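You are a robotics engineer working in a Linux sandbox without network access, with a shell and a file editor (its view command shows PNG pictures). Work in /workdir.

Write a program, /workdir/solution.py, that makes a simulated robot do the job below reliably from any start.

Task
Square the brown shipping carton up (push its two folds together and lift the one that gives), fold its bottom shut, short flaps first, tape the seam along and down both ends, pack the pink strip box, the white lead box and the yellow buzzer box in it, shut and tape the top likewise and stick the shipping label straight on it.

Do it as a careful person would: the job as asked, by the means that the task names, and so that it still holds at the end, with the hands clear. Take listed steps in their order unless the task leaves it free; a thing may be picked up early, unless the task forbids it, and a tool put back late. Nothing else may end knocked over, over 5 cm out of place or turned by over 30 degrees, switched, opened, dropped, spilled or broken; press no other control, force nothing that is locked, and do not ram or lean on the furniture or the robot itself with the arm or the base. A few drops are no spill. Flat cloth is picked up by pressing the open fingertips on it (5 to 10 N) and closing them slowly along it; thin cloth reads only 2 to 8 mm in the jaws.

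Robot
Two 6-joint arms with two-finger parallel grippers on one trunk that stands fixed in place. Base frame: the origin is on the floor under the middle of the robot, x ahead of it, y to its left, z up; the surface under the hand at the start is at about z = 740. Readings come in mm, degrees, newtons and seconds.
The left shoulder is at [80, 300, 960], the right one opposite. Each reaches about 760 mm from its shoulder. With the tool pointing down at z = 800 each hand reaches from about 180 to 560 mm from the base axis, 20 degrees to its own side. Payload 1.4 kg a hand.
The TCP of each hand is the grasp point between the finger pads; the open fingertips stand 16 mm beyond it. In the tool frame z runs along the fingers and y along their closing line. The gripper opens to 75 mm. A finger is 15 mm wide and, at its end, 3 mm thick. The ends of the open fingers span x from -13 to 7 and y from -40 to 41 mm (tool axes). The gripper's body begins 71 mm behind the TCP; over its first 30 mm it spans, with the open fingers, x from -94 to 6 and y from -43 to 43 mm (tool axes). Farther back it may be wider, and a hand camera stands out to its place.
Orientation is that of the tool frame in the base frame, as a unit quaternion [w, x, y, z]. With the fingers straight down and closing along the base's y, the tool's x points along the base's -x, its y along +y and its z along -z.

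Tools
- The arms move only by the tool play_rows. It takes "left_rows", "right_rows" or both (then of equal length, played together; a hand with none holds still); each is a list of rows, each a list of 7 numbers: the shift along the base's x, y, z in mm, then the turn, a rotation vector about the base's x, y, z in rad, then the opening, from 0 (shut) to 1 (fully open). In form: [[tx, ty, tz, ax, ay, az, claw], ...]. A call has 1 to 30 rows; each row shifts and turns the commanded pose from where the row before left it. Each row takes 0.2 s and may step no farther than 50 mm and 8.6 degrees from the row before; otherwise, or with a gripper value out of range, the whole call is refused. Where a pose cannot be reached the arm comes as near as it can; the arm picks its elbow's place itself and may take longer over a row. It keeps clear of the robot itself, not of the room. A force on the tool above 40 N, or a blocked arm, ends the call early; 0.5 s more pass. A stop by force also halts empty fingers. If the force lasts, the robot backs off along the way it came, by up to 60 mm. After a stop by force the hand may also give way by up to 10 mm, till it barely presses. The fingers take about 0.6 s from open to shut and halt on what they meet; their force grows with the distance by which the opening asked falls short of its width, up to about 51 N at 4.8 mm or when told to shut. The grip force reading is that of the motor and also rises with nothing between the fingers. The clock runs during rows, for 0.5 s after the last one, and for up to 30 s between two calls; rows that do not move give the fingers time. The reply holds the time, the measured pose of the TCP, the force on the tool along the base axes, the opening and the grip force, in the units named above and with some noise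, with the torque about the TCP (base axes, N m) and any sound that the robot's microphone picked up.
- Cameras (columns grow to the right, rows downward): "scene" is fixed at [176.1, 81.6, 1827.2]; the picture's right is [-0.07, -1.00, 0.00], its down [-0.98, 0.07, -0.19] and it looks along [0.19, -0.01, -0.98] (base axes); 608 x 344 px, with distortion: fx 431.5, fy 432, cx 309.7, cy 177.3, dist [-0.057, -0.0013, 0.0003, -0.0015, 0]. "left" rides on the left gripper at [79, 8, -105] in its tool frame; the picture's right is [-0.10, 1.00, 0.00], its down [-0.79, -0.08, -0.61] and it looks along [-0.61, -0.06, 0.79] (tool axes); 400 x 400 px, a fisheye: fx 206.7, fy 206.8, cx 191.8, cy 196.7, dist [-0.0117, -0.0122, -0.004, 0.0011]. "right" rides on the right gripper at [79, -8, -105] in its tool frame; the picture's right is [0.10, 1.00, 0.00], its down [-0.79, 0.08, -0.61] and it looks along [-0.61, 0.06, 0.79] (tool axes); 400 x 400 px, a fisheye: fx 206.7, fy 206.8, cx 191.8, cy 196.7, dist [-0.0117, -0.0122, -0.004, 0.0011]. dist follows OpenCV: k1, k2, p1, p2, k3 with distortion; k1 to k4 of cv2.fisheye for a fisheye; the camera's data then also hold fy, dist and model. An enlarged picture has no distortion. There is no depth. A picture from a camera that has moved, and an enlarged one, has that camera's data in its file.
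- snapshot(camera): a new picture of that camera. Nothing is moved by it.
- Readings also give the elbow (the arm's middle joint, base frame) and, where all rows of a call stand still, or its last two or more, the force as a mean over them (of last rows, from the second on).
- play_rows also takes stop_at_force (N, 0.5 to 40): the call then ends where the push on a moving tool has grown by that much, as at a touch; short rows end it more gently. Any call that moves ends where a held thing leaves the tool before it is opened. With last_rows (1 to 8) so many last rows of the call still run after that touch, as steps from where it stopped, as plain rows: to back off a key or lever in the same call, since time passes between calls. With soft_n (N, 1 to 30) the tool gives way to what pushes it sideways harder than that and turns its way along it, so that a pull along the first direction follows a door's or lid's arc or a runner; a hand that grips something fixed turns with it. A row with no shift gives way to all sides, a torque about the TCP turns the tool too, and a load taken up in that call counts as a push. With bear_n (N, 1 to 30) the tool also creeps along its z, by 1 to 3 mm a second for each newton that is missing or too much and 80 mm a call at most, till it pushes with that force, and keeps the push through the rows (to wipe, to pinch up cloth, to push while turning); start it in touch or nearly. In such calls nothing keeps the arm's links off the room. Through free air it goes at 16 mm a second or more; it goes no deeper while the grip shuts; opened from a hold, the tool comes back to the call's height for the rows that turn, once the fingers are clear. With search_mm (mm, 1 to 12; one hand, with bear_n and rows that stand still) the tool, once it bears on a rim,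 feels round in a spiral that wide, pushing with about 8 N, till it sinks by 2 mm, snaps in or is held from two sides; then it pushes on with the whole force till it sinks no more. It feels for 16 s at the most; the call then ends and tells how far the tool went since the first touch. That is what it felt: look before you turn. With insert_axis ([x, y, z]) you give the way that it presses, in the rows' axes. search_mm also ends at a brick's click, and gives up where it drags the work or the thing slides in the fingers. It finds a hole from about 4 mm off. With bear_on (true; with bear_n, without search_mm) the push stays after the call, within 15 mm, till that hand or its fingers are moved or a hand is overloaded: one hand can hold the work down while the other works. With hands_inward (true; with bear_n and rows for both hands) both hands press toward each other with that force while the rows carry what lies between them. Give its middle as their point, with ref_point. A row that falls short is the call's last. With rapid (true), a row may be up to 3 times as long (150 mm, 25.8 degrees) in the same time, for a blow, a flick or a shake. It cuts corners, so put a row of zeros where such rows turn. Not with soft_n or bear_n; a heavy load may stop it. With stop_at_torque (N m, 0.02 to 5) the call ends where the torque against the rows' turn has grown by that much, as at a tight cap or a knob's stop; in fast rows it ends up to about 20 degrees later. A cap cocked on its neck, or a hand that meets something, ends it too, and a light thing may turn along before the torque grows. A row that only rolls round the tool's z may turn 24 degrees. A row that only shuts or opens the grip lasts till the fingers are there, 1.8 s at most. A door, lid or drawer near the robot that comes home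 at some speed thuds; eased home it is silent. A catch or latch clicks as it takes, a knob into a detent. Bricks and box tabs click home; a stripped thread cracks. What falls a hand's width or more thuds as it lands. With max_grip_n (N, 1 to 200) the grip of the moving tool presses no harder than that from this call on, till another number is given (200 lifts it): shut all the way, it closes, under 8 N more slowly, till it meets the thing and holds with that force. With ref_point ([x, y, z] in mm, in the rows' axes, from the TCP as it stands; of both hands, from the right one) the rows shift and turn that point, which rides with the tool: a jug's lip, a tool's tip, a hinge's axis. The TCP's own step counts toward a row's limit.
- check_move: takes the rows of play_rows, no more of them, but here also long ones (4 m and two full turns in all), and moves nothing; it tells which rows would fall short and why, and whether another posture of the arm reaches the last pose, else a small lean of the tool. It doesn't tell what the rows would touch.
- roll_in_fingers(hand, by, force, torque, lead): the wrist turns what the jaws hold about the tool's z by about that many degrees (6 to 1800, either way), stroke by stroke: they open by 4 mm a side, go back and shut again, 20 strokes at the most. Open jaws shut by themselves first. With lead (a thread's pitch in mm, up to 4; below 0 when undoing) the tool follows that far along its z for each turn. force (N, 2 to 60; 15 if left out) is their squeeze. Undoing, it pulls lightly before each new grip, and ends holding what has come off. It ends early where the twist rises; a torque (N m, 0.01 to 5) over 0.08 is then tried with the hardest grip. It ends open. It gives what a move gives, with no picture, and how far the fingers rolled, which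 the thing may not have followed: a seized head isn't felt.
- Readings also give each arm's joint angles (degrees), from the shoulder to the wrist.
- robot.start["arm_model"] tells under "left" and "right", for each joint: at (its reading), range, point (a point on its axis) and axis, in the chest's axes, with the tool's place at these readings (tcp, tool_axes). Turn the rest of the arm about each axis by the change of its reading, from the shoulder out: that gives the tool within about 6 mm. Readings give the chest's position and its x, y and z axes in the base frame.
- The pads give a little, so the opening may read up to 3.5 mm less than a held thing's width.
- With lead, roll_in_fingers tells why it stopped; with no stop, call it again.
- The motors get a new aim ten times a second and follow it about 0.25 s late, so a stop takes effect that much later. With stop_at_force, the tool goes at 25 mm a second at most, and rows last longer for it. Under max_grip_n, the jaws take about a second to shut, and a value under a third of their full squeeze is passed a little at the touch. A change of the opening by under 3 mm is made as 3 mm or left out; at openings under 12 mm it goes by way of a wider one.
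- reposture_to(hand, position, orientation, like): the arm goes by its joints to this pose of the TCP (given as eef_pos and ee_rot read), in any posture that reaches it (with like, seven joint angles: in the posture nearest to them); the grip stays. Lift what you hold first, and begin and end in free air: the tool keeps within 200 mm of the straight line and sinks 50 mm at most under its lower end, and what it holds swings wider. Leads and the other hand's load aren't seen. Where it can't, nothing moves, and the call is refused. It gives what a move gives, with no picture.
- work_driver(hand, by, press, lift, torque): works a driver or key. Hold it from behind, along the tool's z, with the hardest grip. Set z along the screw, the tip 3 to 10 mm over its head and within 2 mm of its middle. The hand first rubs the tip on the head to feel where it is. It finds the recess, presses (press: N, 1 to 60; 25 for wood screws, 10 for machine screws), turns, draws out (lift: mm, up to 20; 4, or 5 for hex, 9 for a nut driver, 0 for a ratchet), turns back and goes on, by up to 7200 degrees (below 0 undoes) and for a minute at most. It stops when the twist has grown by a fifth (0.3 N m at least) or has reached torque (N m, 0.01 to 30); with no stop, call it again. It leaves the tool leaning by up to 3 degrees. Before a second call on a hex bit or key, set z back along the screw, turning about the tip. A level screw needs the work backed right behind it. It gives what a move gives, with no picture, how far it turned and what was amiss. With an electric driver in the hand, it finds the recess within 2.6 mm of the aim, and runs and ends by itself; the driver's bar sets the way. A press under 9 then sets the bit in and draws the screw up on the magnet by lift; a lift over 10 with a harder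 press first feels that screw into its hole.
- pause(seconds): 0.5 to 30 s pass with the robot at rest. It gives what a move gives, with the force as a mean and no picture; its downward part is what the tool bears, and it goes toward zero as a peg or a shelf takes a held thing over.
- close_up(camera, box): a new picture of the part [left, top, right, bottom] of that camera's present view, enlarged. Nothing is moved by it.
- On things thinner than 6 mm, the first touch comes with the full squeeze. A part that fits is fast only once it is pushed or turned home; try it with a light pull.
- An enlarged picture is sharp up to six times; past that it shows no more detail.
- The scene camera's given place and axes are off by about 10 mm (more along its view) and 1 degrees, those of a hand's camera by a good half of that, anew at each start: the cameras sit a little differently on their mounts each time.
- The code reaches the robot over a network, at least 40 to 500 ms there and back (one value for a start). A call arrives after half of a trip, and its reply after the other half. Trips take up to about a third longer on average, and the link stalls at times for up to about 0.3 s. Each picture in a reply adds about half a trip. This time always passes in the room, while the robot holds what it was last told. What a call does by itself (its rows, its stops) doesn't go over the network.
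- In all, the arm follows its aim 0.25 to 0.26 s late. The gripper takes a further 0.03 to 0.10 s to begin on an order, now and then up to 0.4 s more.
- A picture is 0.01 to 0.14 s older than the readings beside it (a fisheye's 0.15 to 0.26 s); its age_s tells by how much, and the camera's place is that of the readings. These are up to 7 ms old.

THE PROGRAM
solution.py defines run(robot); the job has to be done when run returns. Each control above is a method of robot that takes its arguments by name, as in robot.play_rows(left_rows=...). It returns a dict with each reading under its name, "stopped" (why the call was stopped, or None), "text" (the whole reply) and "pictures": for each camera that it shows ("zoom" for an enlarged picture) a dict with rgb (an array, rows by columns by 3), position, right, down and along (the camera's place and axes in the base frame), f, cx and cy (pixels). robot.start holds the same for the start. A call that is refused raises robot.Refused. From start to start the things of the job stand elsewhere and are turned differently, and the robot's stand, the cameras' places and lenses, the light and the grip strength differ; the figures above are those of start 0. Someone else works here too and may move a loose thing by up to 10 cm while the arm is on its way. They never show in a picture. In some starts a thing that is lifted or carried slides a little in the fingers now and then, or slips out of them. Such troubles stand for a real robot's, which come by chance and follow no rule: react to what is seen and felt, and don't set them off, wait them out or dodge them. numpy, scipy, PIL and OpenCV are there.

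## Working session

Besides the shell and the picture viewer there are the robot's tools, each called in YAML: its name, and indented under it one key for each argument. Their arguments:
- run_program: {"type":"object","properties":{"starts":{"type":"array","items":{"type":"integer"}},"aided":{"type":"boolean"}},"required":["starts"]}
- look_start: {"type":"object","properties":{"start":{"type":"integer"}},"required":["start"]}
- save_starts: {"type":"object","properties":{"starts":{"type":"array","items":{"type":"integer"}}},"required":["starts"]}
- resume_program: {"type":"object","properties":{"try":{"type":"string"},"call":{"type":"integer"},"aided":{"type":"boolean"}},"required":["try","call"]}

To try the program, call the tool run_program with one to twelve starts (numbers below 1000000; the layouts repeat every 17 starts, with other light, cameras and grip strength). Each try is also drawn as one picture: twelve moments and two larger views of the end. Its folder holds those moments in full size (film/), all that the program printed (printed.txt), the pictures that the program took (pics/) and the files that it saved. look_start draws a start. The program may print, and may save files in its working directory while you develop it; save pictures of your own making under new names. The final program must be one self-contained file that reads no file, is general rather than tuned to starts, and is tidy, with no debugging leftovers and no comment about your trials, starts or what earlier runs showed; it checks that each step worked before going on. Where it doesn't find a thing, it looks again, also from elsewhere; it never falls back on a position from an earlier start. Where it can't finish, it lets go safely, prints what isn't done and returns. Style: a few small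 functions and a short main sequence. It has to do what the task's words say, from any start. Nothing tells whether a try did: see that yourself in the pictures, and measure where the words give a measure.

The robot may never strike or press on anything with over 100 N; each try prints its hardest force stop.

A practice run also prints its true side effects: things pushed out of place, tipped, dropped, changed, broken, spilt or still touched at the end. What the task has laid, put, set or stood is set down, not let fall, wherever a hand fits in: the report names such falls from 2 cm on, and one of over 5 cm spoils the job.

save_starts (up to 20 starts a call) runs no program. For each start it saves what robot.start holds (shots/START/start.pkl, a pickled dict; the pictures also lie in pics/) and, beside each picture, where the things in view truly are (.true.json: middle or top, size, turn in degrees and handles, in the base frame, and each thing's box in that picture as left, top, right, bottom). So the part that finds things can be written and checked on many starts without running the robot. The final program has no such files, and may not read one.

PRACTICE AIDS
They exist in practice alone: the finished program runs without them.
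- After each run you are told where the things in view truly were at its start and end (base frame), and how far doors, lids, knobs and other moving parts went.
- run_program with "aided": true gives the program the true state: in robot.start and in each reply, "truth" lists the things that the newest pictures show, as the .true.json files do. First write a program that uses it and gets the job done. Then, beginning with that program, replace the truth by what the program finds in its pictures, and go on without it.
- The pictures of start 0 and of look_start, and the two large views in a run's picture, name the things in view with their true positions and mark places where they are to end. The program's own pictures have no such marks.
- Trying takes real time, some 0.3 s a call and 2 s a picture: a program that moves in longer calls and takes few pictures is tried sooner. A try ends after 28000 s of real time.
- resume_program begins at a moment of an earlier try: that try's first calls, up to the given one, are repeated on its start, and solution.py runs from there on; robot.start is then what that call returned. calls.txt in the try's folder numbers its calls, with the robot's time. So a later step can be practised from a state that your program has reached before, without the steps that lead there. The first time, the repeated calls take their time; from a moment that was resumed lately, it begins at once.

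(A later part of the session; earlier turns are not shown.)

```bash
cd /workdir && ls && wc -l fin/*.py && cat fin/mask.py
```

```text
L.py
T.py
b.sh
ba.pkl
ba1.py
ba2.py
ba3.py
build.py
c1.py
c2.py
c3.py
cal3.py
cal4.py
calfit.py
calfit2.py
cand.pkl
ck.py
d.sh
dall.sh
des.py
des2.py
dry.py
dshow.sh
ev.sh
fin
fin_117
fin_119
fin_124
fin_126
fin_pre125
gh.py
k1.py
k2.py
k3.py
k4.py
lay.py
layouts.pkl
layouts.py
legs.py
lg.sh
lib.py
lk.py
m.sh
m1.py
m2.py
m3.py
mont.py
n1.py
n2.py
n3.py
n4.py
off.py
p_-.pkl
p_g.pkl
p_gB.pkl
p_gL.pkl
p_gb.pkl
p_gf.pkl
p_gs.pkl
pics
q1.py
q2.py
q3.py
runs
s1.py
s2.py
s3.py
s4.py
s5.py
s6.py
s7.py
s8.py
shots
show.sh
sm.py
solution.py
src
start0
sub.py
t1.py
t10.py
t11.py
t12.py
t13.py
t14.py
t15.py
t16.py
t17.py
t18.py
t19.py
t2.py
t3.py
t4.py
t5.py
t6.py
t7.py
t8.py
t9.py
tf.py
tt.py
tv.py
v1.py
v2.py
v3.py
v4.py
v5.py
v6.py
w1.py
w2.py
w3.py
w4.py
w5.py
   108 fin/cal.py
    46 fin/cam.py
    76 fin/carton.py
   117 fin/dev.py
   341 fin/fold.py
   213 fin/handle.py
   123 fin/hands.py
   312 fin/job.py
   136 fin/kin.py
    49 fin/mask.py
    71 fin/plan.py
   264 fin/rig.py
   130 fin/see.py
   126 fin/things.py
   115 fin/track.py
   238 fin/world.py
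    22 fin/x1.py
    18 fin/x2.py
  2505 total
from rig import *

FINGER_HULL = np.array([(7, 0, 16), (-13, 0, 16), (7, 4, 16), (-13, 4, 16), (7, 34, -58), (7, 0, -62), (-80, 0, -62), (-80, 34, -58)])
CUBE = np.array([(x, y, z) for x in (-1, 1) for y in (-1, 1) for z in (-1, 1)], float)


def arm_hulls(arm):
    """Corner points of convex pieces that cover an arm."""
    T = arm.at()
    points = chain(arm.hand, joints_for(arm.hand, T)[0])[1]
    hand = [(FINGER_HULL + (0, arm.width / 2, 0)) * (1, s, 1) for s in (1, -1)]
    hand += [CUBE * (51, 66, 25) + (-43, 0, -85), CUBE * (36, 36, 48) + (-44, 0, -155)]
    stalk = [CUBE * (50, 9, 9) + (30, 0, -120), CUBE * 16 + (79, 8 * SIDE[arm.hand], -105)]
    links = [np.vstack([a + 30 * CUBE, b + 30 * CUBE]) for a, b in zip(points[1:4], points[2:5])]
    return [apply(T, p) for p in hand], [apply(T, p) for p in stalk] + links


def paint(view, mask, corners, value=1):
    """Fill the picture of a convex body."""
    px = view.project(np.vstack([a + (corners - a) * s for a in corners for s in (0, 0.25, 0.5)]))
    px = px[np.isfinite(px).all(1)].clip(-3000, 3000)
    if len(px) > 2:
        cv2.fillConvexPoly(mask, cv2.convexHull(px.round().astype(np.int32)), value)
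    return mask


def open_part(view):
    """The part of a picture that the robot's own arms leave free."""
    mask = np.zeros(view.rgb.shape[:2], np.uint8)
    for hand, arm in view.arms.items():
        near, far = arm_hulls(arm)
        for corners in near + ([] if hand == view.camera else far):
            paint(view, mask, corners)
    if view.model == 'fisheye':
        rows, columns = np.indices(mask.shape)
        mask[(np.hypot(columns - view.c[0], rows - view.c[1]) > view.f[0]) | (rows > 330)] = 1
    return 1 - cv2.dilate(mask, np.ones((5, 5), np.uint8))


def resample(view, image, points, outside=0):
    """The values of a picture-sized array at a grid of points in space."""
    px = np.nan_to_num(view.project(points), nan=-9).clip(-9, 9999).astype(np.float32)
    return cv2.remap(image, px[..., 0], px[..., 1], cv2.INTER_LINEAR, borderValue=outside)


def lattice(F, half, step):
    """A grid of points in the x-y plane of the frame F; columns follow x and rows y."""
    xs, ys = (np.arange(-h, h + step / 2, step) for h in half)
    return F[:3, 3] + xs[None, :, None] * F[:3, 0] + ys[:, None, None] * F[:3, 1]
```

```bash
cd /workdir && cat fin/job.py
```

```text
from fold import *

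TAPE_RUN = {'up': [(126, -52, 25), (126, -34, 25), (126, -16, 25)],
            'over': [(132, -4, 25), (132, 22, 24), (112, 26, 23), (96, 24, 22), (94, 20, 22)],
            'first half': [(92, 14, 22), (65, 14, 21), (35, 14, 20), (5, 14, 18)],
            'second half': [(-25, 14, 6), (-60, 14, -10), (-92, 14, -25)],
            'edge': [(-104, 14, -30)],
            'round': [(-120, 22, -38), (-138, 16, -48), (-138, -16, -55), (-134, -22, -55)],
            'down': [(-126, -22, -55), (-126, -40, -55), (-126, -56, -55)],
            'cut': [(-132, -58, -28)],
            'away': [(-160, -72, -25)]}
TIPPING = [(0, 882), (15, 898), (30, 903), (45, 898), (60, 880), (72, 855), (80, 835), (82, 819)]
LABEL_ASIDE = -29


def taping_poses(S):
    run = [TAPE_RUN[part][-1] for part in ('second half', 'down', 'away')] + [TAPE_RUN['round'][2], (140, -52, 25)]
    return {'right': [gun_at(S, *step) @ GRIP_TO_TAPE for step in run],
            'left': [end_tool(S, 'left', (80, 0, 3), 34), side_tool(S, (10, 100, 25)), side_tool(S, (40, 50, 25))]}


def gun_room(S, blocks):
    """How far the running gun and its hand keep from the room, the robot and the arm that holds the carton."""
    start, end = gun_at(S, 150, -52, 25), [gun_at(S, *step) for step in TAPE_RUN['edge'] + TAPE_RUN['round'] + TAPE_RUN['down'][2:]]
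    guns, holder = np.vstack([gun_bulk(G) for G in end]), whole_arm('left', side_tool(S, (40, 50, 0)), 0)
    fingers = np.vstack([balls('right', joints_for('right', G @ GRIP_TO_TAPE)[0], 22)[:12] for G in end])
    return min(clearance(gun_bulk(start), blocks[1:]), clearance(guns, blocks[1:], holder) + 12, clearance(fingers, [], holder) - 38)


def run_gun(rig, S, part, pressing=NONE, speed=35):
    """Run the roller along a part of the seam with a force given in the carton's axes; gives S shifted to where the roller felt it."""
    arm, force = rig.arms['right'], S[:3, :3] @ pressing
    way = units(force)
    for step in TAPE_RUN[part]:
        rig.firm({'right': [gun_at(S, *step) @ arm.hold]}, {'right': force}, {'right': way}, speed=speed, spin=14 if part == 'cut' else 25)
        S = shifted(S, way * np.clip(0.7 * way @ (apply(arm.at(), arm.point) - apply(arm.aim, arm.point)), -2, 4))
    gunlog(rig, S, part)  #D
    return S


def hold_shut(rig):
    """Hold the long flaps down with the left hand and bring the gun before the carton's right end."""
    S = reach(rig, lambda S: {'left': end_tool(S, 'left', (80, 0, 68), 34)}, 1, 'near', 'far')
    rig.move({'left': end_tool(S, 'left', (80, 0, 20), 34)}, push={'left': -6 * Z}, speed=40)
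    rig.move({'left': end_tool(S, 'left', (80, 0, 3), 34)}, {'left': 40 / 75}, {'left': -14 * Z}, speed=30)
    note_carton(rig, rig.carton.changed(near=90, far=90))
    S = reach(rig, lambda S: {'right': gun_at(S, 160, -30, 25) @ rig.arms['right'].hold}, None, 'near', 'far')
    check(min(rig.carton.angles['near'], rig.carton.angles['far']) > 72, 'the long flaps are not held shut')
    return S


def lay_tape(rig, S):
    """Tape up the right end, along the seam and down the left end, and cut; the left hand makes way and holds the carton."""
    left = rig.arms['left']
    gunlog(rig, S, 'ready')  #D
    rig.move({'right': gun_at(S, 140, -52, 25) @ rig.arms['right'].hold})
    rig.settle('right')
    run_gun(rig, S, 'up', -5 * X, 25)
    run_gun(rig, S, 'over')
    felt = run_gun(rig, S, 'first half', -6 * Z)
    rig.move({'left': [shifted(left.aim, 25 * Z), shifted(left.aim, 35 * Z + 70 * S[:3, 1]), side_tool(S, (-50, 135, 25))]}, {'left': 0}, {'left': NONE})
    felt = run_gun(rig, felt, 'second half', -6 * Z)
    rig.move({'left': [side_tool(S, (10, 100, 25)), side_tool(S, (40, 50, 25))]})
    rig.move({'left': side_tool(S, (40, 50, 0))}, push={'left': -12 * Z}, speed=40)
    run_gun(rig, felt, 'edge', -6 * Z)
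    run_gun(rig, felt, 'round')
    felt = run_gun(rig, felt, 'down', 5 * X, 25)
    run_gun(rig, felt, 'cut', 3 * X)
    rig.relax('right')
    run_gun(rig, felt, 'away', speed=30)
    rig.relax('right')
    rig.move({'left': [side_tool(S, (40, 55, 30)), side_tool(S, (-30, 130, 30))]}, push={'left': NONE})


def look_at_seam(rig):
    """Pictures of the seam and of both its ends."""
    S = rig.carton.S
    for hand in SIDE:
        bring_camera(rig, hand, apply(S, (-SIDE[hand] * 114, 0, -10)), S[:3, :3] @ unit((-SIDE[hand], 0, 0.6)))
    views = glance(rig, S[:3, 3])
    keep('seam', views, S=S, angles=rig.carton.angles)  #D
    return views


def tape_seam(rig):
    """Tape the seam that is uppermost, along it and down both ends."""
    usual = Carton(seam_frame(390, -80, rig.carton.S[2, 3], 45), **rig.carton.angles)
    slide_carton(rig, *site(rig, usual, taping_poses, (0, -4, 4, -8, 8, -12, 12), gun_room))
    go_to_posture(rig, 'left')
    take_gun(rig)
    lift(rig, 'right', by=90 * Z)
    lay_tape(rig, hold_shut(rig))
    go_to_posture(rig, 'left')
    lift(rig, 'right', by=150 * Z)
    rig.travel('right', shifted(rig.things['gun'] @ rig.arms['right'].hold, 70 * Z))
    put(rig, 'gun', rig.things['gun'])
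    see_carton(rig)
    views = look_at_seam(rig)
    S = see_carton(rig, 'near', 'far')
    check(min(rig.carton.angles['near'], rig.carton.angles['far']) > 70, 'the tape does not hold the seam')
    note_carton(rig, rig.carton.changed(near=90, far=90))
    log('    bare', bare_lengths(views, S))  #D
    check(max(bare_lengths(views, S)) < 14, 'the tape does not cover the seam and both its ends')


def tipping_poses(S):
    frames = [pose((*S[:2, 3], z), S[:3, :3] @ turn(X, -angle)) for angle, z in TIPPING[::2] + TIPPING[-1:]]
    return {hand: [clamp_tool(frames[0], hand, 30)] + [clamp_tool(K, hand) for K in frames] + [clamp_tool(frames[-1], hand, 25)] for hand in SIDE}


def tip_over(rig):
    """Tip the carton on its side between both hands."""
    goal, will_do = site(rig, Carton(seam_frame(415, 0, BOTTOM_UP), **rig.carton.angles), tipping_poses)
    slide_carton(rig, goal, will_do)

    def clamps(K, out=0):
        return {hand: clamp_tool(K, hand, out) for hand in SIDE}
    K = reach(rig, lambda S: clamps(shifted(S, -51.5 * Z), 30), 0.73) @ pose(-51.5 * Z)
    rig.move(clamps(K, 12))
    rig.settle(*SIDE)
    rig.move(clamps(K), push={hand: SIDE[hand] * 10 * K[:3, 0] for hand in SIDE}, speed=30)
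    note_carton(rig, Carton(pose((*goal[:2, 3], TABLE + 79), goal[:3, :3] @ turn(X, -90)) @ pose(50.5 * Z), **rig.carton.angles).turned_over())
    way = [pose((*G[:2, 3], z), G[:3, :3] @ turn(X, -angle)) for angle, z in TIPPING for G in [blend(K, goal, angle / 82)]]
    rig.move({hand: [clamps(G)[hand] for G in way] for hand in SIDE}, speed=60)
    status(rig, 'tipped')  #D
    rig.move({hand: [clamps(way[-1], 12)[hand], shifted(clamps(way[-1], 25)[hand], 20 * Z)] for hand in SIDE}, push=dict.fromkeys(SIDE, NONE), speed=60)
    see_carton(rig)
    lift(rig, *SIDE, by=70 * Z)
    go_to_posture(rig, 'right')


def packing_tool(S, name, height=0):
    """The hand with a box at this height over its place in the carton; it leans, as it is wider than the box."""
    (along, lean), off, tilt = BOX_PLACES[name]
    aside = np.sign(lean) * np.interp(height, (48, 130), (16, 6))
    T = S @ pose((along, aside, BOXES[name][2] / 2 - 92 + height), turn(Z, 180)) @ box_grip(BOXES[name], off, tilt)
    T = about(T[:3, 3], S[:3, 1], np.interp(height, (85, 130), (tilt, min(tilt, 0))) - tilt) @ T
    T = about(T[:3, 3], S[:3, 0], np.interp(height, (130, 220), (0, 25))) @ T
    return about(T[:3, 3] + 72 * Z, S[:3, 0], lean * np.interp(height, (48, 130), (1, 0))) @ T


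def packing_poses(S):
    return {'left': [short_tool(S, 'left', 0)] + [packing_tool(S, name, height) for name in BOXES for height in (130, 220)], 'right': [short_tool(S, 'right', 0)]}


def packing_site(rig):
    return site(rig, Carton(seam_frame(385, 45, UPRIGHT), other=90), packing_poses)


def turn_over(rig):
    """Tip the carton on its side, then stand it on its bottom by a top flap."""
    if not rig.carton.angles['other']:
        tip_over(rig)
    if rig.carton.lies():
        stand_up(rig, packing_site(rig)[0], -5)
        rig.move({'left': rig.arms['left'].aim}, {'left': 0.7}, {'left': NONE}, rest=2)
        lift(rig, 'left', by=-55 * rig.arms['left'].aim[:3, 2])
        see_carton(rig, *FLAPS)


def lower_box(rig, name):
    """Lower the held box to the carton's floor; tells whether it got there."""
    left = rig.arms['left']
    S = reach(rig, lambda S: {'left': packing_tool(S, name, 220)}, None)
    rig.move({'left': packing_tool(S, name, 175)}, speed=70)
    for height in (130, 85, 48, 22, -2):
        rig.move({'left': packing_tool(S, name, height)}, speed=70 if height > 30 else 35)
        rig.settle('left', tries=2 if height > 0 else 0)
        status(rig, 'down %d' % height, ['left'])  #D
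        if left.at()[2, 3] > left.aim[2, 3] + 13:
            rig.move({'left': [packing_tool(S, name, back) for back in (48, 85, 130, 175, 220) if back > height]})
            return False
    release(rig, name)
    rig.move({'left': [packing_tool(S, name, height) for height in (35, 85, 130, 175, 200)]})
    return True


def lies_packed(rig, name):
    """Whether the left camera sees a box at its place in the carton."""
    along, lean = BOX_PLACES[name][0]
    top = see_carton(rig) @ pose((along, 36 * np.sign(lean), BOXES[name][2] - 96))
    share = covered([rig.look('left')], {'grey': 1, 'pink': 1, 'lemon': 1}, top, BOXES[name])
    log('    packed %.2f' % share)  #D
    return share > 0.25


def fetch_box(rig, name):
    clear_site(rig)
    return pick(rig, name, packing_grip(rig, name, rig.things[name])[0])


def pack(rig):
    """Set the three boxes down side by side in the carton."""
    for name in [name for name in BOX_PLACES if name in rig.things]:
        if (np.abs(apply(inv(rig.carton.S), rig.things[name][:3, 3])[:2]) > (110, 75)).any():
            check(any(fetch_box(rig, name) for _ in range(4)), 'the %s box could not be picked up' % name)
            check(any(lower_box(rig, name) for _ in range(3)), 'the %s box does not go into the carton' % name)
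            check(lies_packed(rig, name), 'the %s box is not in the carton' % name)
            boxlog(rig)  #D
        del rig.things[name]
        rig.blocks.pop(name, None)


def label_tool(S, grip, back, height):
    return S @ pose((-back, LABEL_ASIDE, height + 2), turn(Z, 180)) @ grip


def label_pull(F, azimuth, pitch):
    """The hand before the label's free end, on it, and peeling it off the feeder."""
    grip = F @ label_grip(azimuth, pitch)
    return [F @ label_grip(azimuth, pitch, -30), grip, shifted(grip, -25 * F[:3, 0] + 20 * Z), shifted(F @ label_grip(azimuth, pitch - 8), -40 * F[:3, 0] + 120 * Z)]


def take_label(rig):
    """Slide the carton to where it can be labelled, and pull the label off the feeder."""
    ways = itertools.product(range(-40, 41, 10), (30, 22, 38, 46))
    way, value = choose(ways, lambda w: 0.1 * abs(w[0]) + 0.2 * abs(w[1] - 30), lambda w: ease(rig, 'right', label_pull(rig.things['label'], *w), solid(rig, 'label'), 40))
    log('label grip', way, value)  #D
    grip = label_grip(0.82 * way[0], way[1] + 2)
    usual = Carton(seam_frame(400, 20, UPRIGHT, 0), **rig.carton.angles)
    slide_carton(rig, *site(rig, usual, lambda S: {'right': [label_tool(S, grip, 23, 110), label_tool(S, grip, 0, 6), label_tool(S, grip, -50, 22)]}, range(-30, 31, 10)))
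    go_to_posture(rig, 'left')
    F = reach_thing(rig, 'right', 'label', label_grip(*way, -30), 40 / 75)
    check(F is not None, 'the label feeder has moved')
    rig.move({'right': F @ label_grip(*way)}, speed=40)
    rig.settle('right')
    rig.grip({'right': 0})
    rig.move({'right': label_pull(F, *way)[2:]}, speed=50)
    labellog(rig, 'up')  #D
    check(covered([rig.look('right')], {'white': 1}, F, LABEL) < 0.25, 'the label has stayed on its feeder')
    del rig.things['label']
    rig.arms['right'].carry('label', grip, [(*apply(grip, (-3, 0, z)), 42) for z in (40, 90)])


def dab(rig, S, along, across=0):
    """Press the left fingertips on a spot of the label."""
    def spot(height):
        return aimed(apply(S, (along, LABEL_ASIDE + across, height + 5)), -68, 48)
    rig.travel('left', spot(22), 0)
    rig.move({'left': spot(0)}, push={'left': -7 * Z}, speed=15)
    status(rig, 'dab', ['left'])  #D


def lay_label(rig):
    """Lay the label on the top, along the seam; the left hand tacks it while the right one lets go."""
    right = rig.arms['right']
    grip = right.hold
    S = reach(rig, lambda S: {'right': label_tool(S, grip, 23, 112)}, None)
    labellog(rig, 'over')  #D
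    for back, height in ((23, 85), (15, 60), (5, 35), (0, 15), (0, 6)):
        rig.move({'right': label_tool(S, grip, back, height)}, speed=40)
        rig.settle('right')
    dab(rig, S, -40)
    rig.move({'right': label_tool(S, grip, 0, 11)}, {'right': 14 / 75})
    rig.move({'right': shifted(label_tool(S, grip, 0, 22), -47 * unit(right.aim[:3, 2] * (1, 1, 0)))}, speed=30)
    right.carry(None)
    go_to_posture(rig, 'right')
    lift(rig, 'left', by=22 * Z)


def stick_label(rig):
    """Stick the label on, press it down all over and see that it sits straight."""
    if 'label' in rig.things:
        take_label(rig)
    if rig.arms['right'].load:
        lay_label(rig)
    for spot in ((0, 0), (42, 0), (42, 22), (0, 22), (-42, 22), (-42, -22), (0, -22), (42, -22)):
        dab(rig, rig.carton.S, *spot)
        lift(rig, 'left', by=22 * Z)
    labellog(rig, 'end')  #D
    label = label_on(look_at_seam(rig), see_carton(rig))
    log('    label at', label is not None and (label[:2, 3], azimuth_of(label[:3, 0])))  #D
    check(label is not None and abs(label[1, 0]) < np.sin(np.radians(9)), 'the label does not sit straight on the top')


def withdraw(rig):
    for hand in SIDE:
        go_to_posture(rig, hand)


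def attempt(rig, step, tries=4):
    """Do a step; after a mishap let go, look again and take the step up from where things stand."""
    for k in range(tries):
        try:
            if k and rig.carton is not None:
                find_carton(rig)
                for name in list(rig.things):
                    locate(rig, name)
            return step(rig)
        except (Failed, rig.robot.Refused) as mishap:
            log('MISHAP', mishap, 'call', DEV['n'])  #D
            let_go(rig)
            if k == tries - 1:
                raise Failed(mishap)


STEPS = [(survey, 'finding the things'), (erect, 'squaring the carton up'),
         (fold_bottom_short_flaps, "folding the bottom's short flaps"), (fold_long_flaps, "folding the bottom's long flaps"),
         (tape_seam, 'taping the bottom'), (turn_over, 'turning the carton over'), (pack, 'packing the boxes'),
         (fold_top_short_flaps, "folding the top's short flaps"), (fold_long_flaps, "folding the top's long flaps"),
         (tape_seam, 'taping the top'), (put_gun_back, 'putting the tape gun back'), (stick_label, 'sticking the label on'),
         (withdraw, 'drawing the hands back')]


def run(robot):
    rig = Rig(robot)
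    for k, (step, _) in enumerate(STEPS):
        try:
            attempt(rig, step)
        except Failed as mishap:
            print('Stopped, as %s. Not done: %s.' % (mishap, ', '.join(aim for _, aim in STEPS[k:])))
            return
```

```bash
cd /workdir && cat fin/world.py fin/handle.py
```

```text
from hands import *
from cal import *
from track import *

PARK = (12, -18, 105, 65, 0, 0)
LOOKS = [(15, 12, 163, -62, -64, -85), (-61, 25, 145, -74, 38, -85), (-25, 51, 45, 62, -22, -107), (-64, 22, 72, 76, 36, -89),
         (-36, 17, 99, 49, -1, -27), (-14, 16, 100, 39, 0, 0), (-61, 54, 58, 75, 41, -16), (-28, 39, 46, 72, 8, 88),
         (-58, 26, 69, 77, 10, 103), (-64, -2, 160, -52, 44, 72), (5, 15, 158, -73, -58, 92), (21, -15, 135, 29, -60, 107),
         (9, -1, 120, 46, 1, 17)]
UNKNOWN_ROOM = {'things': (pose((0, 0, TABLE)), (2000, 2000, 78)), 'wall': (pose((0, 990, 1000)), (2000, 500, 1000)),
                'leaflet': (pose((510, 0, TABLE), turn(Y, 30)) @ pose((200, 0, 150)), (200, 420, 170))}
BULK = {'flat': ((0, 0, 0), FLAT), 'gun': ((0, 0, 0), vec(307, 125, 58)), 'label': ((13, 0, -38), vec(142, 118, 78)),
        **{name: ((0, 0, 0), size) for name, size in BOXES.items()}}
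NONE = np.zeros(3)
FAIR_FIT = 0.06


def go_to_posture(rig, hand, q=PARK):
    side = SIDE[hand]
    rig.travel(hand, chain(hand, vec(*q) * (side, 1, 1, 1, side, side))[0], 1, speed=220, spin=40)


def close_up(rig, point, radius):
    """The scene camera's enlarged picture of a place, in a list that is empty if it does not see the place."""
    middle, size = rig.scene.project(point), vec(*rig.scene.rgb.shape[1::-1])
    half = size / size[1] * radius * scale_at(rig.scene, point)
    low, high = (middle - half).clip(0, size), (middle + half).clip(0, size)
    return [rig.look('scene', np.r_[low, high])] if (high - low > half).all() else []


def glance(rig, point, radius=190):
    """Pictures of a place from all the cameras that face it, except those of hands that are bent by pressing."""
    views = close_up(rig, point, radius)
    for hand, arm in rig.arms.items():
        sight = apply(inv(arm.at()), point) - (79, 0, -105)
        if unit(sight) @ (-0.61, 0, 0.79) > 0.5 and np.linalg.norm(sight) < 560 and np.linalg.norm(arm.push) < 10 and not arm.adrift:
            views.append(rig.look(hand))
    return views


def look_round(rig, hands, postures=LOOKS):
    views = []
    for hand in hands:
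        for q in postures:
            go_to_posture(rig, hand, q)
            views.append(rig.look(hand))
        go_to_posture(rig, hand)
    return views


def remember(rig, name, T):
    shift, size = BULK[name]
    rig.things[name], rig.blocks[name] = T, (T @ pose(shift), size / 2)
    return T


def free_hands(rig):
    return [hand for hand, arm in rig.arms.items() if not arm.held and not arm.push.any() and (arm.claw > 0 or arm.width < 1)]


def bring_camera(rig, hand, point, facing=Z):
    """Bring a hand's camera to where it sees a place that faces this way."""
    def viewpoint(way):
        sight = slanted(*way[:2])
        R = axes(sight, x=turn(sight, way[2]) @ -Z) @ turn(Y, 18)
        return pose(point - way[3] * sight - R @ (79, 0, -105), R)
    ways = itertools.product(range(-180, 180, 20), (15, 35, 50, 62), (0, -40, 40, -80, 80), (230, 280, 340))
    way, value = choose(ways, lambda w: 25 * (1 + slanted(*w[:2]) @ facing) + 0.02 * w[3], lambda w: ease(rig, hand, [viewpoint(w)], solid(rig), 75))
    log('camera', hand, way, '%.0f %.2f' % (value, -slanted(*way[:2]) @ facing))  #D
    if value > 0:
        rig.travel(hand, viewpoint(way), 1)


def searches(rig, near, radius):
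    """Pictures for finding a thing, ever more thoroughly, each with the pose round which to search."""
    if near is not None:
        yield glance(rig, near[:3, 3], radius), near
        for hand in sorted(free_hands(rig), key=lambda hand: -SIDE[hand] * near[1, 3])[:1]:
            bring_camera(rig, hand, near[:3, 3])
            yield glance(rig, near[:3, 3], radius + 110), near
    views = look_round(rig, free_hands(rig), LOOKS[2:9]) + [rig.look('scene')]
    yield views, near
    yield views, None


def locate(rig, name):
    """Look at a thing again; if it is not where it was, look for it from elsewhere."""
    for views, near in searches(rig, rig.things.get(name), 200 if name in ('flat', 'gun') else 130):
        T = FINDERS[name](rig, views, near)
        noted(rig, name, views, T)  #D
        if T is not None:
            return remember(rig, name, T)
    raise Failed('cannot find the ' + name)


def survey(rig):
    """Look round with all cameras, calibrate the robot by what they see, and find the room and the things."""
    rig.blocks = dict(UNKNOWN_ROOM)
    for hand in SIDE:
        go_to_posture(rig, hand)
    rig.scene = rig.look('scene')
    views = [rig.scene]
    for place in ((740, 100, 880), (740, -100, 880), (390, 30, 745), (560, -380, 800), (450, 300, 770)):
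        views += close_up(rig, vec(*place), 150)
    views += look_round(rig, SIDE)
    marks = calibrate(rig, [view for view in views if view.camera == 'scene' or np.abs(view.arms[view.camera].strain()).max() < 1.5])
    for arm in rig.arms.values():
        arm.aim = arm.at()
    rig.edge, rig.wall = find_table(views)
    rig.blocks = {'wall': (pose((0, rig.wall + 500, 1000)), (2000, 500, 1000)), 'leaflet': find_leaflet(marks)}
    for name, find in FINDERS.items():
        T = find(rig, views, None)
        if T is not None:
            remember(rig, name, T)
    align(rig, views, dict(rig.things))  #D
    for name in FINDERS.keys() - rig.things.keys():
        locate(rig, name)
    rig.last_seen = flat_carton(rig.things.pop('flat'))
    note_carton(rig, rig.last_seen)
    del rig.blocks['flat']


def note_carton(rig, carton):
    rig.carton, rig.blocks['carton'] = carton, carton.block()
    return carton.S


def see_carton(rig, *loose, **angles):
    """Measure where the carton is, and those of its angles that may have changed."""
    guess = rig.carton.changed(**angles)
    note_carton(rig, guess)
    views = glance(rig, guess.block()[0][:3, 3])
    carton, fit = track(views, guess, loose)
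    tracked(rig, views, guess, loose, carton, fit)  #D
    if fit <= FAIR_FIT and len(views) > 1:
        carton, fit = track(views[:1], guess, loose)
        tracked(rig, views[:1], guess, loose, carton, fit)  #D
        fit -= 0.2
    check(fit > FAIR_FIT, 'the carton is not as it should be')
    rig.last_seen = carton
    return note_carton(rig, carton)


def find_carton(rig):
    """Search for the carton, which may be as it was last seen, as it was meant to be, or flat."""
    for views, near in searches(rig, rig.carton.block()[0], 260):
        flat = find_flat(rig, views, None) if near is None and rig.last_seen.lies() else None
        guesses = [rig.carton, rig.last_seen] if flat is None else [flat_carton(flat)]
        loose = [('walls',) if guess.lies() else FLAPS + ('walls',) * (guess.angles['other'] == 0) for guess in guesses]
        carton, fit = max((track(views, *way) for way in zip(guesses, loose)), key=lambda found: found[1])
        tracked(rig, views, guesses[0], loose[0], carton, fit)  #D
        if fit > 2 * FAIR_FIT:
            rig.last_seen = carton
            return note_carton(rig, carton)
    raise Failed('cannot find the carton')


def solid(rig, *skip):
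    return FIXED + [block for name, block in rig.blocks.items() if name not in skip]


def ease(rig, hand, poses, blocks, width=30, held=()):
    """The least of the degrees that the joints keep from their ends and of the millimetres that the hand keeps from blocks."""
    least = np.inf
    for T in poses:
        least = min(least, rig.arms[hand].comfort(T))
        if least > -5:
            spheres = balls(hand, joints_for(hand, T)[0], width, held)
            least = min(least, clearance(spheres, blocks[1:]) + 6, clearance(spheres[4:], blocks[:1]) + 6)
    return least


def choose(options, cost, worth, enough=10):
    """The option whose worth, counted up to what is enough, most exceeds its cost; and that worth."""
    best = (-np.inf, None, None)
    for option in sorted(options, key=cost):
        if enough - cost(option) <= best[0]:
            break
        value = min(enough, worth(option))
        best = max(best, (value - cost(option), option, value), key=lambda b: b[0])
    return best[1:]


def site(rig, usual, poses, swivels=(0,), further=lambda S, blocks: np.inf):
    """The place near the usual one at which a carton stands free and the hands best take their poses; and a test for places that will do."""
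    blocks = solid(rig, 'carton', *BOXES)

    def worth(S):
        rim = np.vstack([a + (np.roll(a, 1, 0) - a) * s for a in Carton(S, **usual.angles).corners() for s in (0, 0.5)])
        room = min(clearance(np.c_[rim, np.zeros(len(rim))], blocks[1:]) - 4, rim[:, 0].mean() - rig.edge - 70, further(S, blocks))
        room = room if usual.lies() else min(room, rim[:, 0].min() - rig.edge + 38)
        return room if room < -15 else min(room, *(ease(rig, hand, own, blocks) for hand, own in poses(S).items()))
    changes = itertools.product(range(-80, 61, 10), range(-80, 61, 20), swivels)
    change, value = choose(changes, lambda c: 0.05 * np.linalg.norm(vec(*c) * (1, 1, 2)), lambda c: worth(slid(usual.S, c)))
    log('site', change, 'worth %.0f' % value)  #D
    goal = slid(usual.S, change)
    return goal, lambda S: (gap(S, goal) < vec(9, 3)).all() or (gap(S, goal) < vec(32, 9)).all() and worth(S) > value - 6


def reach(rig, poses, claw, *loose):
    """Bring the hands to their poses near the carton; they follow if it turns out to have moved."""
    for _ in range(4):
        S = rig.carton.S
        for hand, T in poses(S).items():
            rig.travel(hand, T, claw[hand] if isinstance(claw, dict) else claw)
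        rig.settle(*poses(S))
        if (gap(S, see_carton(rig, *loose)) < vec(14, 7)).all():
            return rig.carton.S
    raise Failed('the carton does not stay in place')


def reach_thing(rig, hand, name, hover, claw):
    """Bring a hand to its pose near a thing and look again; gives the thing's pose, or None if it has moved."""
    T = rig.things[name]
    rig.travel(hand, T @ hover, claw)
    rig.settle(hand)
    seen = locate(rig, name)
    if name in BOXES and seen[:3, 0] @ T[:3, 0] < 0:
        seen = remember(rig, name, slid(seen, (0, 0, 180)))
    return seen if (gap(T, seen) < vec(14, 10)).all() else None


def lift(rig, *hands, by=45 * Z):
    """Take hands off their work; one that is far out leans as it rises, so that it stays within reach."""
    def raised(arm, lean):
        T = shifted(arm.aim, by)
        return about(T[:3, 3], np.cross(T[:3, 3] - arm_base(arm.hand), Z), lean * by[2]) @ T
    leans = {hand: choose((0, 0.07, 0.14, 0.2), lambda lean: 15 * lean, lambda lean: rig.arms[hand].comfort(raised(rig.arms[hand], lean)), 5)[0] for hand in hands}
    rig.relax(*hands)
    rig.move({hand: raised(rig.arms[hand], leans[hand]) for hand in hands}, push=dict.fromkeys(hands, NONE))


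def arrived(rig, hand):
    """Whether a hand that went down got to its aim, rather than onto something."""
    arm = rig.arms[hand]
    off = arm.at()[:3, 3] - arm.aim[:3, 3]
    log('    arrived', off)  #D
    return off[2] < 7 and np.hypot(*off[:2]) < 9
from world import *

GUN_BALLS = vec((-135, -17, 0, 22), (-95, -17, 0, 22), (-50, -17, 0, 25), (36, 8, 0, 58), (100, -30, 0, 30), (138, -48, 0, 28))
BOX_PLACES = {'white': ((-52, 14), 34, 10), 'yellow': ((61, 14), -26, -18), 'pink': ((0, -12), 0, -2)}
Handling = namedtuple('Handling', 'hand width claw squeeze hover height load')
HANDLING = {'gun': Handling('right', 22, 0.75, 200, 80, 30, (GUN_BALLS, 4.7, (20, -5, 0), ROLLER)),
            **{name: Handling('left', size[1] - 1, 1, 25, 60, 52, ([(x * (size[0] / 2 - 25), 0, 0, 30) for x in (-1, 0, 1)], 1.5)) for name, size in BOXES.items()}}


def grip_ease(rig, name, T, grip, *ignored):
    """How easily the hand takes a thing at T with this grip."""
    how = HANDLING[name]
    return ease(rig, how.hand, [shifted(T @ grip, z * Z) for z in (0, how.hover)], solid(rig, name, *ignored), 75 * how.claw)


def pick(rig, name, grip):
    """Lift a thing off the table; tells whether the hand has it."""
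    how = HANDLING[name]
    arm, T = rig.arms[how.hand], reach_thing(rig, how.hand, name, shifted(grip, how.hover * Z), how.claw)
    if T is None:
        return False
    for height in (30, 0):
        rig.move({how.hand: shifted(T @ grip, height * Z)}, speed=60)
        rig.settle(how.hand)
    if arrived(rig, how.hand):
        rig.grip({how.hand: 0}, max_grip_n=how.squeeze)
    status(rig, 'grip', [how.hand])  #D
    if abs(arm.width - how.width) > 5:
        rig.grip({how.hand: how.claw}, max_grip_n=200)
        lift(rig, how.hand, by=how.hover * Z)
        return False
    arm.carry(name, grip, *how.load)
    arm.least_width = how.width - 12
    del rig.blocks[name]
    lift(rig, how.hand, by=how.height * Z)
    return True


def release(rig, name):
    """Take the weight off the hand and open it just enough."""
    how = HANDLING[name]
    arm = rig.arms[how.hand]
    arm.carry(None)
    rig.move({how.hand: shifted(arm.at(), Z)})
    rig.grip({how.hand: how.claw if name == 'gun' else (how.width + 14) / 75}, max_grip_n=200)


def put(rig, name, T):
    """Set a held thing down on the table."""
    how = HANDLING[name]
    goal = T @ rig.arms[how.hand].hold
    rig.travel(how.hand, shifted(goal, how.height * Z), speed=120)
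    rig.move({how.hand: shifted(goal, 15 * Z)}, speed=70)
    rig.settle(how.hand)
    rig.move({how.hand: shifted(goal, -4 * Z)}, speed=30)
    release(rig, name)
    remember(rig, name, T)
    lift(rig, how.hand, by=how.hover * Z)
    locate(rig, name)


def let_go(rig):
    """Put back what the hands carry, open them and draw them back."""
    for hand, arm in rig.arms.items():
        if arm.load in HANDLING and arm.width < arm.least_width:
            T = arm.at() @ inv(arm.hold)
            remember(rig, arm.load, pose((*T[:2, 3], rig.things[arm.load][2, 3]), turn(Z, azimuth_of(T[:3, 0]))))
            arm.carry(None)
        arm.least_width, arm.trim = 0.0, np.zeros(6)
    for hand, arm in sorted(rig.arms.items(), key=lambda item: item[1].load is not None):
        with suppress(Failed):
            rig.move({hand: arm.at()}, push={hand: NONE})
            if arm.load is None:
                rig.grip({hand: max(arm.claw, 0.25)}, max_grip_n=200)
            lift(rig, hand, by=40 * Z - 50 * arm.aim[:3, 2])
        with suppress(Failed):
            if arm.load in HANDLING:
                put(rig, arm.load, rig.things[arm.load])
            if arm.load is None:
                arm.carry(None)
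                go_to_posture(rig, hand)


def packing_grip(rig, name, B):
    """The grip on a box at B with which it goes into the carton, and how easily the hand takes it."""
    grips = [pose(R=turn(Z, a)) @ box_grip(BOXES[name], *BOX_PLACES[name][1:]) for a in (0, 180)]
    return max(((grip, grip_ease(rig, name, B, grip)) for grip in grips), key=lambda g: g[1])


def out_of_the_way(name, B):
    corners = apply(B, CUBE * BOXES[name] / 2)
    return corners[:, 1].min() > 280 or corners[:, 0].min() > 570 and corners[:, 1].min() > 100


def parking(rig, name):
    """A grip on a box and a free place on the left, out of the carton's way, from which the box can be packed."""
    size, B = BOXES[name], rig.things[name]
    others = [rig.blocks[other] for other in (*BOXES, 'carton') if other != name and other in rig.blocks]

    def grip_for(flip, off, tilt, side):
        grip = box_grip(size, off, tilt)
        return pose(R=turn(Z, flip)) @ about(grip[:3, 3], X, side) @ grip

    def spot_worth(spot):
        P = pose((*spot[:2], B[2, 3]), turn(Z, spot[2]))
        rim = apply(P, block(size))
        if not out_of_the_way(name, P) or rim[:, 0].min() < rig.edge + 10 or clearance(np.c_[rim, np.full(len(rim), 22)], others) < 0:
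            return -99
        return min(packing_grip(rig, name, P)[1], grip_ease(rig, name, P, grip))
    grips = itertools.product((0, 180), (0, -20, 20), range(-60, 41, 10), (0, -12, 12))
    way, value = choose(grips, lambda g: 0.04 * abs(g[1]) + 0.06 * abs(g[2]) + 0.3 * abs(g[3]), lambda g: grip_ease(rig, name, B, grip_for(*g)))
    log('parking', name, way, '%.0f' % value)  #D
    if value > 0:
        grip = grip_for(*way)
        spots = itertools.product(range(240, 641, 20), range(310, 511, 15), range(0, 360, 20))
        spot, room = choose(spots, lambda s: 0.01 * np.hypot(s[0] - B[0, 3], s[1] - 400) + 0.5 * abs(np.sin(np.radians(s[2]))), spot_worth)
        log('     to', spot, '%.0f' % room)  #D
        if room > 0:
            return grip, pose((*spot[:2], B[2, 3]), turn(Z, spot[2]))


def drag_box(rig, name):
    """Press on a box that the jaws cannot get round and draw it toward the open table."""
    size, B = BOXES[name], rig.things[name]
    by = 75 * unit(vec(430, 300, B[2, 3]) - B[:3, 3])

    def press(way):
        return aimed(apply(B, (size / 2 - (14, 12, 0)) * (*way[:2], 1)), *way[2:])
    ways = itertools.product((0, -1, 1), (0, -1, 1), range(0, 360, 45), (10, 30, 50), (0, -60, 60))
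    way, value = choose(ways, lambda w: abs(w[0]) + abs(w[1]) + 0.05 * w[3], lambda w: ease(rig, 'left', [shifted(press(w), b) for b in (45 * Z, 8 * Z, by + 8 * Z)], solid(rig, name), 0))
    log('drag', name, way, '%.0f' % value)  #D
    check(value > -4, 'the %s box is out of reach' % name)
    rig.travel('left', shifted(press(way), 45 * Z), 0)
    rig.move({'left': shifted(press(way), 10 * Z)})
    rig.settle('left')
    rig.move({'left': press(way)}, push={'left': -4 * Z}, speed=15)
    rig.firm({'left': [shifted(press(way), s * by) for s in (0.3, 0.6, 1)]}, {'left': 2 * unit(by) - 4 * Z}, {'left': Z}, speed=50)
    lift(rig, 'left', by=70 * Z)
    remember(rig, name, shifted(B, by))
    for other in BOXES.keys() & rig.things.keys():
        locate(rig, other)


def clear_site(rig):
    """Move the boxes that are in the carton's way, or that cannot be packed from where they are."""
    for _ in range(12):
        awkward = [name for name, B in rig.things.items() if name in BOXES and (not out_of_the_way(name, B) or packing_grip(rig, name, B)[1] < 3)]
        if not awkward:
            return
        plans = ((name, parking(rig, name)) for name in sorted(awkward, key=lambda name: -rig.things[name][1, 3]))
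        name, plan = next(((name, plan) for name, plan in plans if plan), (awkward[0], None))
        if plan is None:
            drag_box(rig, name)
        elif pick(rig, name, plan[0]):
            put(rig, name, plan[1])
    raise Failed('the boxes could not be moved aside')


def gun_bulk(G):
    return np.c_[apply(G, GUN_BALLS[:, :3]), GUN_BALLS[:, 3]]


def turning_grip(rig, *places):
    """The grip by which the gun is best moved between these places."""
    grips = {tilt: tool((-58, -17, -6), slanted(0, tilt), x=-X, point=NONE) for tilt in range(25, 51, 5)}
    return grips[choose(grips, lambda tilt: 0.1 * tilt, lambda tilt: min(rig.arms['right'].comfort(shifted(G @ grips[tilt], z * Z)) for G in places for z in (0, 80)))[0]]


def shift_gun(rig, goal, grip):
    """Set the gun, which lies on its side, down elsewhere."""
    if pick(rig, 'gun', grip):
        G = rig.things['gun']
        rig.gun_home = G if rig.gun_home is None else rig.gun_home
        rig.move({'right': [shifted(blend(G, goal, s) @ grip, 30 * Z) for s in (0.25, 0.5, 0.75, 1)]})
        put(rig, 'gun', goal)


def gun_stand(rig, turning):
    """A place near the gun from which the hand can take it the way that taping needs; None if its present place will do."""
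    home, blocks = rig.things['gun'], solid(rig, 'gun', 'carton')

    def worth(change, grips=(turning, GRIP_TO_TAPE)):
        G = slid(home, change)
        parts = gun_bulk(G)
        fits = min(-315 - (parts[:, 1] + parts[:, 3]).max(), parts[3, 0] - rig.edge - 70, parts[2, 0] - rig.edge, parts[:, 1].min() - rig.wall + 1270) + 10
        fits = min(fits, clearance(parts, blocks[1:]) - 5, *(clearance(gun_bulk(blend(home, G, s)), blocks[1:]) - min(5, clearance(gun_bulk(home), blocks[1:])) + 10 for s in (0.2, 0.4, 0.7)))
        return fits if fits < 0 else min(fits, *(grip_ease(rig, 'gun', G, grip, 'carton') for grip in grips))
    here = worth((0, 0, 0), [GRIP_TO_TAPE])
    if here < 3:
        change, value = choose(itertools.product(range(-220, 81, 20), range(-140, 161, 20), range(-20, 91, 10)), lambda c: 0.02 * np.linalg.norm(c), worth)
        log('gun stand', change, '%.0f -> %.0f' % (here, value))  #D
        return slid(home, change) if value > here + 8 else None


def take_gun(rig):
    """Pick the gun up the way that taping needs, after turning it on the table if need be."""
    for _ in range(7):
        turning = turning_grip(rig, rig.things['gun'])
        stand = gun_stand(rig, turning)
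        if stand is not None:
            shift_gun(rig, stand, turning)
        elif pick(rig, 'gun', GRIP_TO_TAPE):
            rig.gun_home = rig.things['gun'] if rig.gun_home is None else rig.gun_home
            return
    raise Failed('the tape gun could not be picked up')


def put_gun_back(rig):
    for _ in range(5):
        if rig.gun_home is None or (gap(rig.things['gun'], rig.gun_home) < vec(20, 10)).all():
            return
        shift_gun(rig, rig.gun_home, turning_grip(rig, rig.gun_home, rig.things['gun']))
    raise Failed('the tape gun is not back in its place')
```

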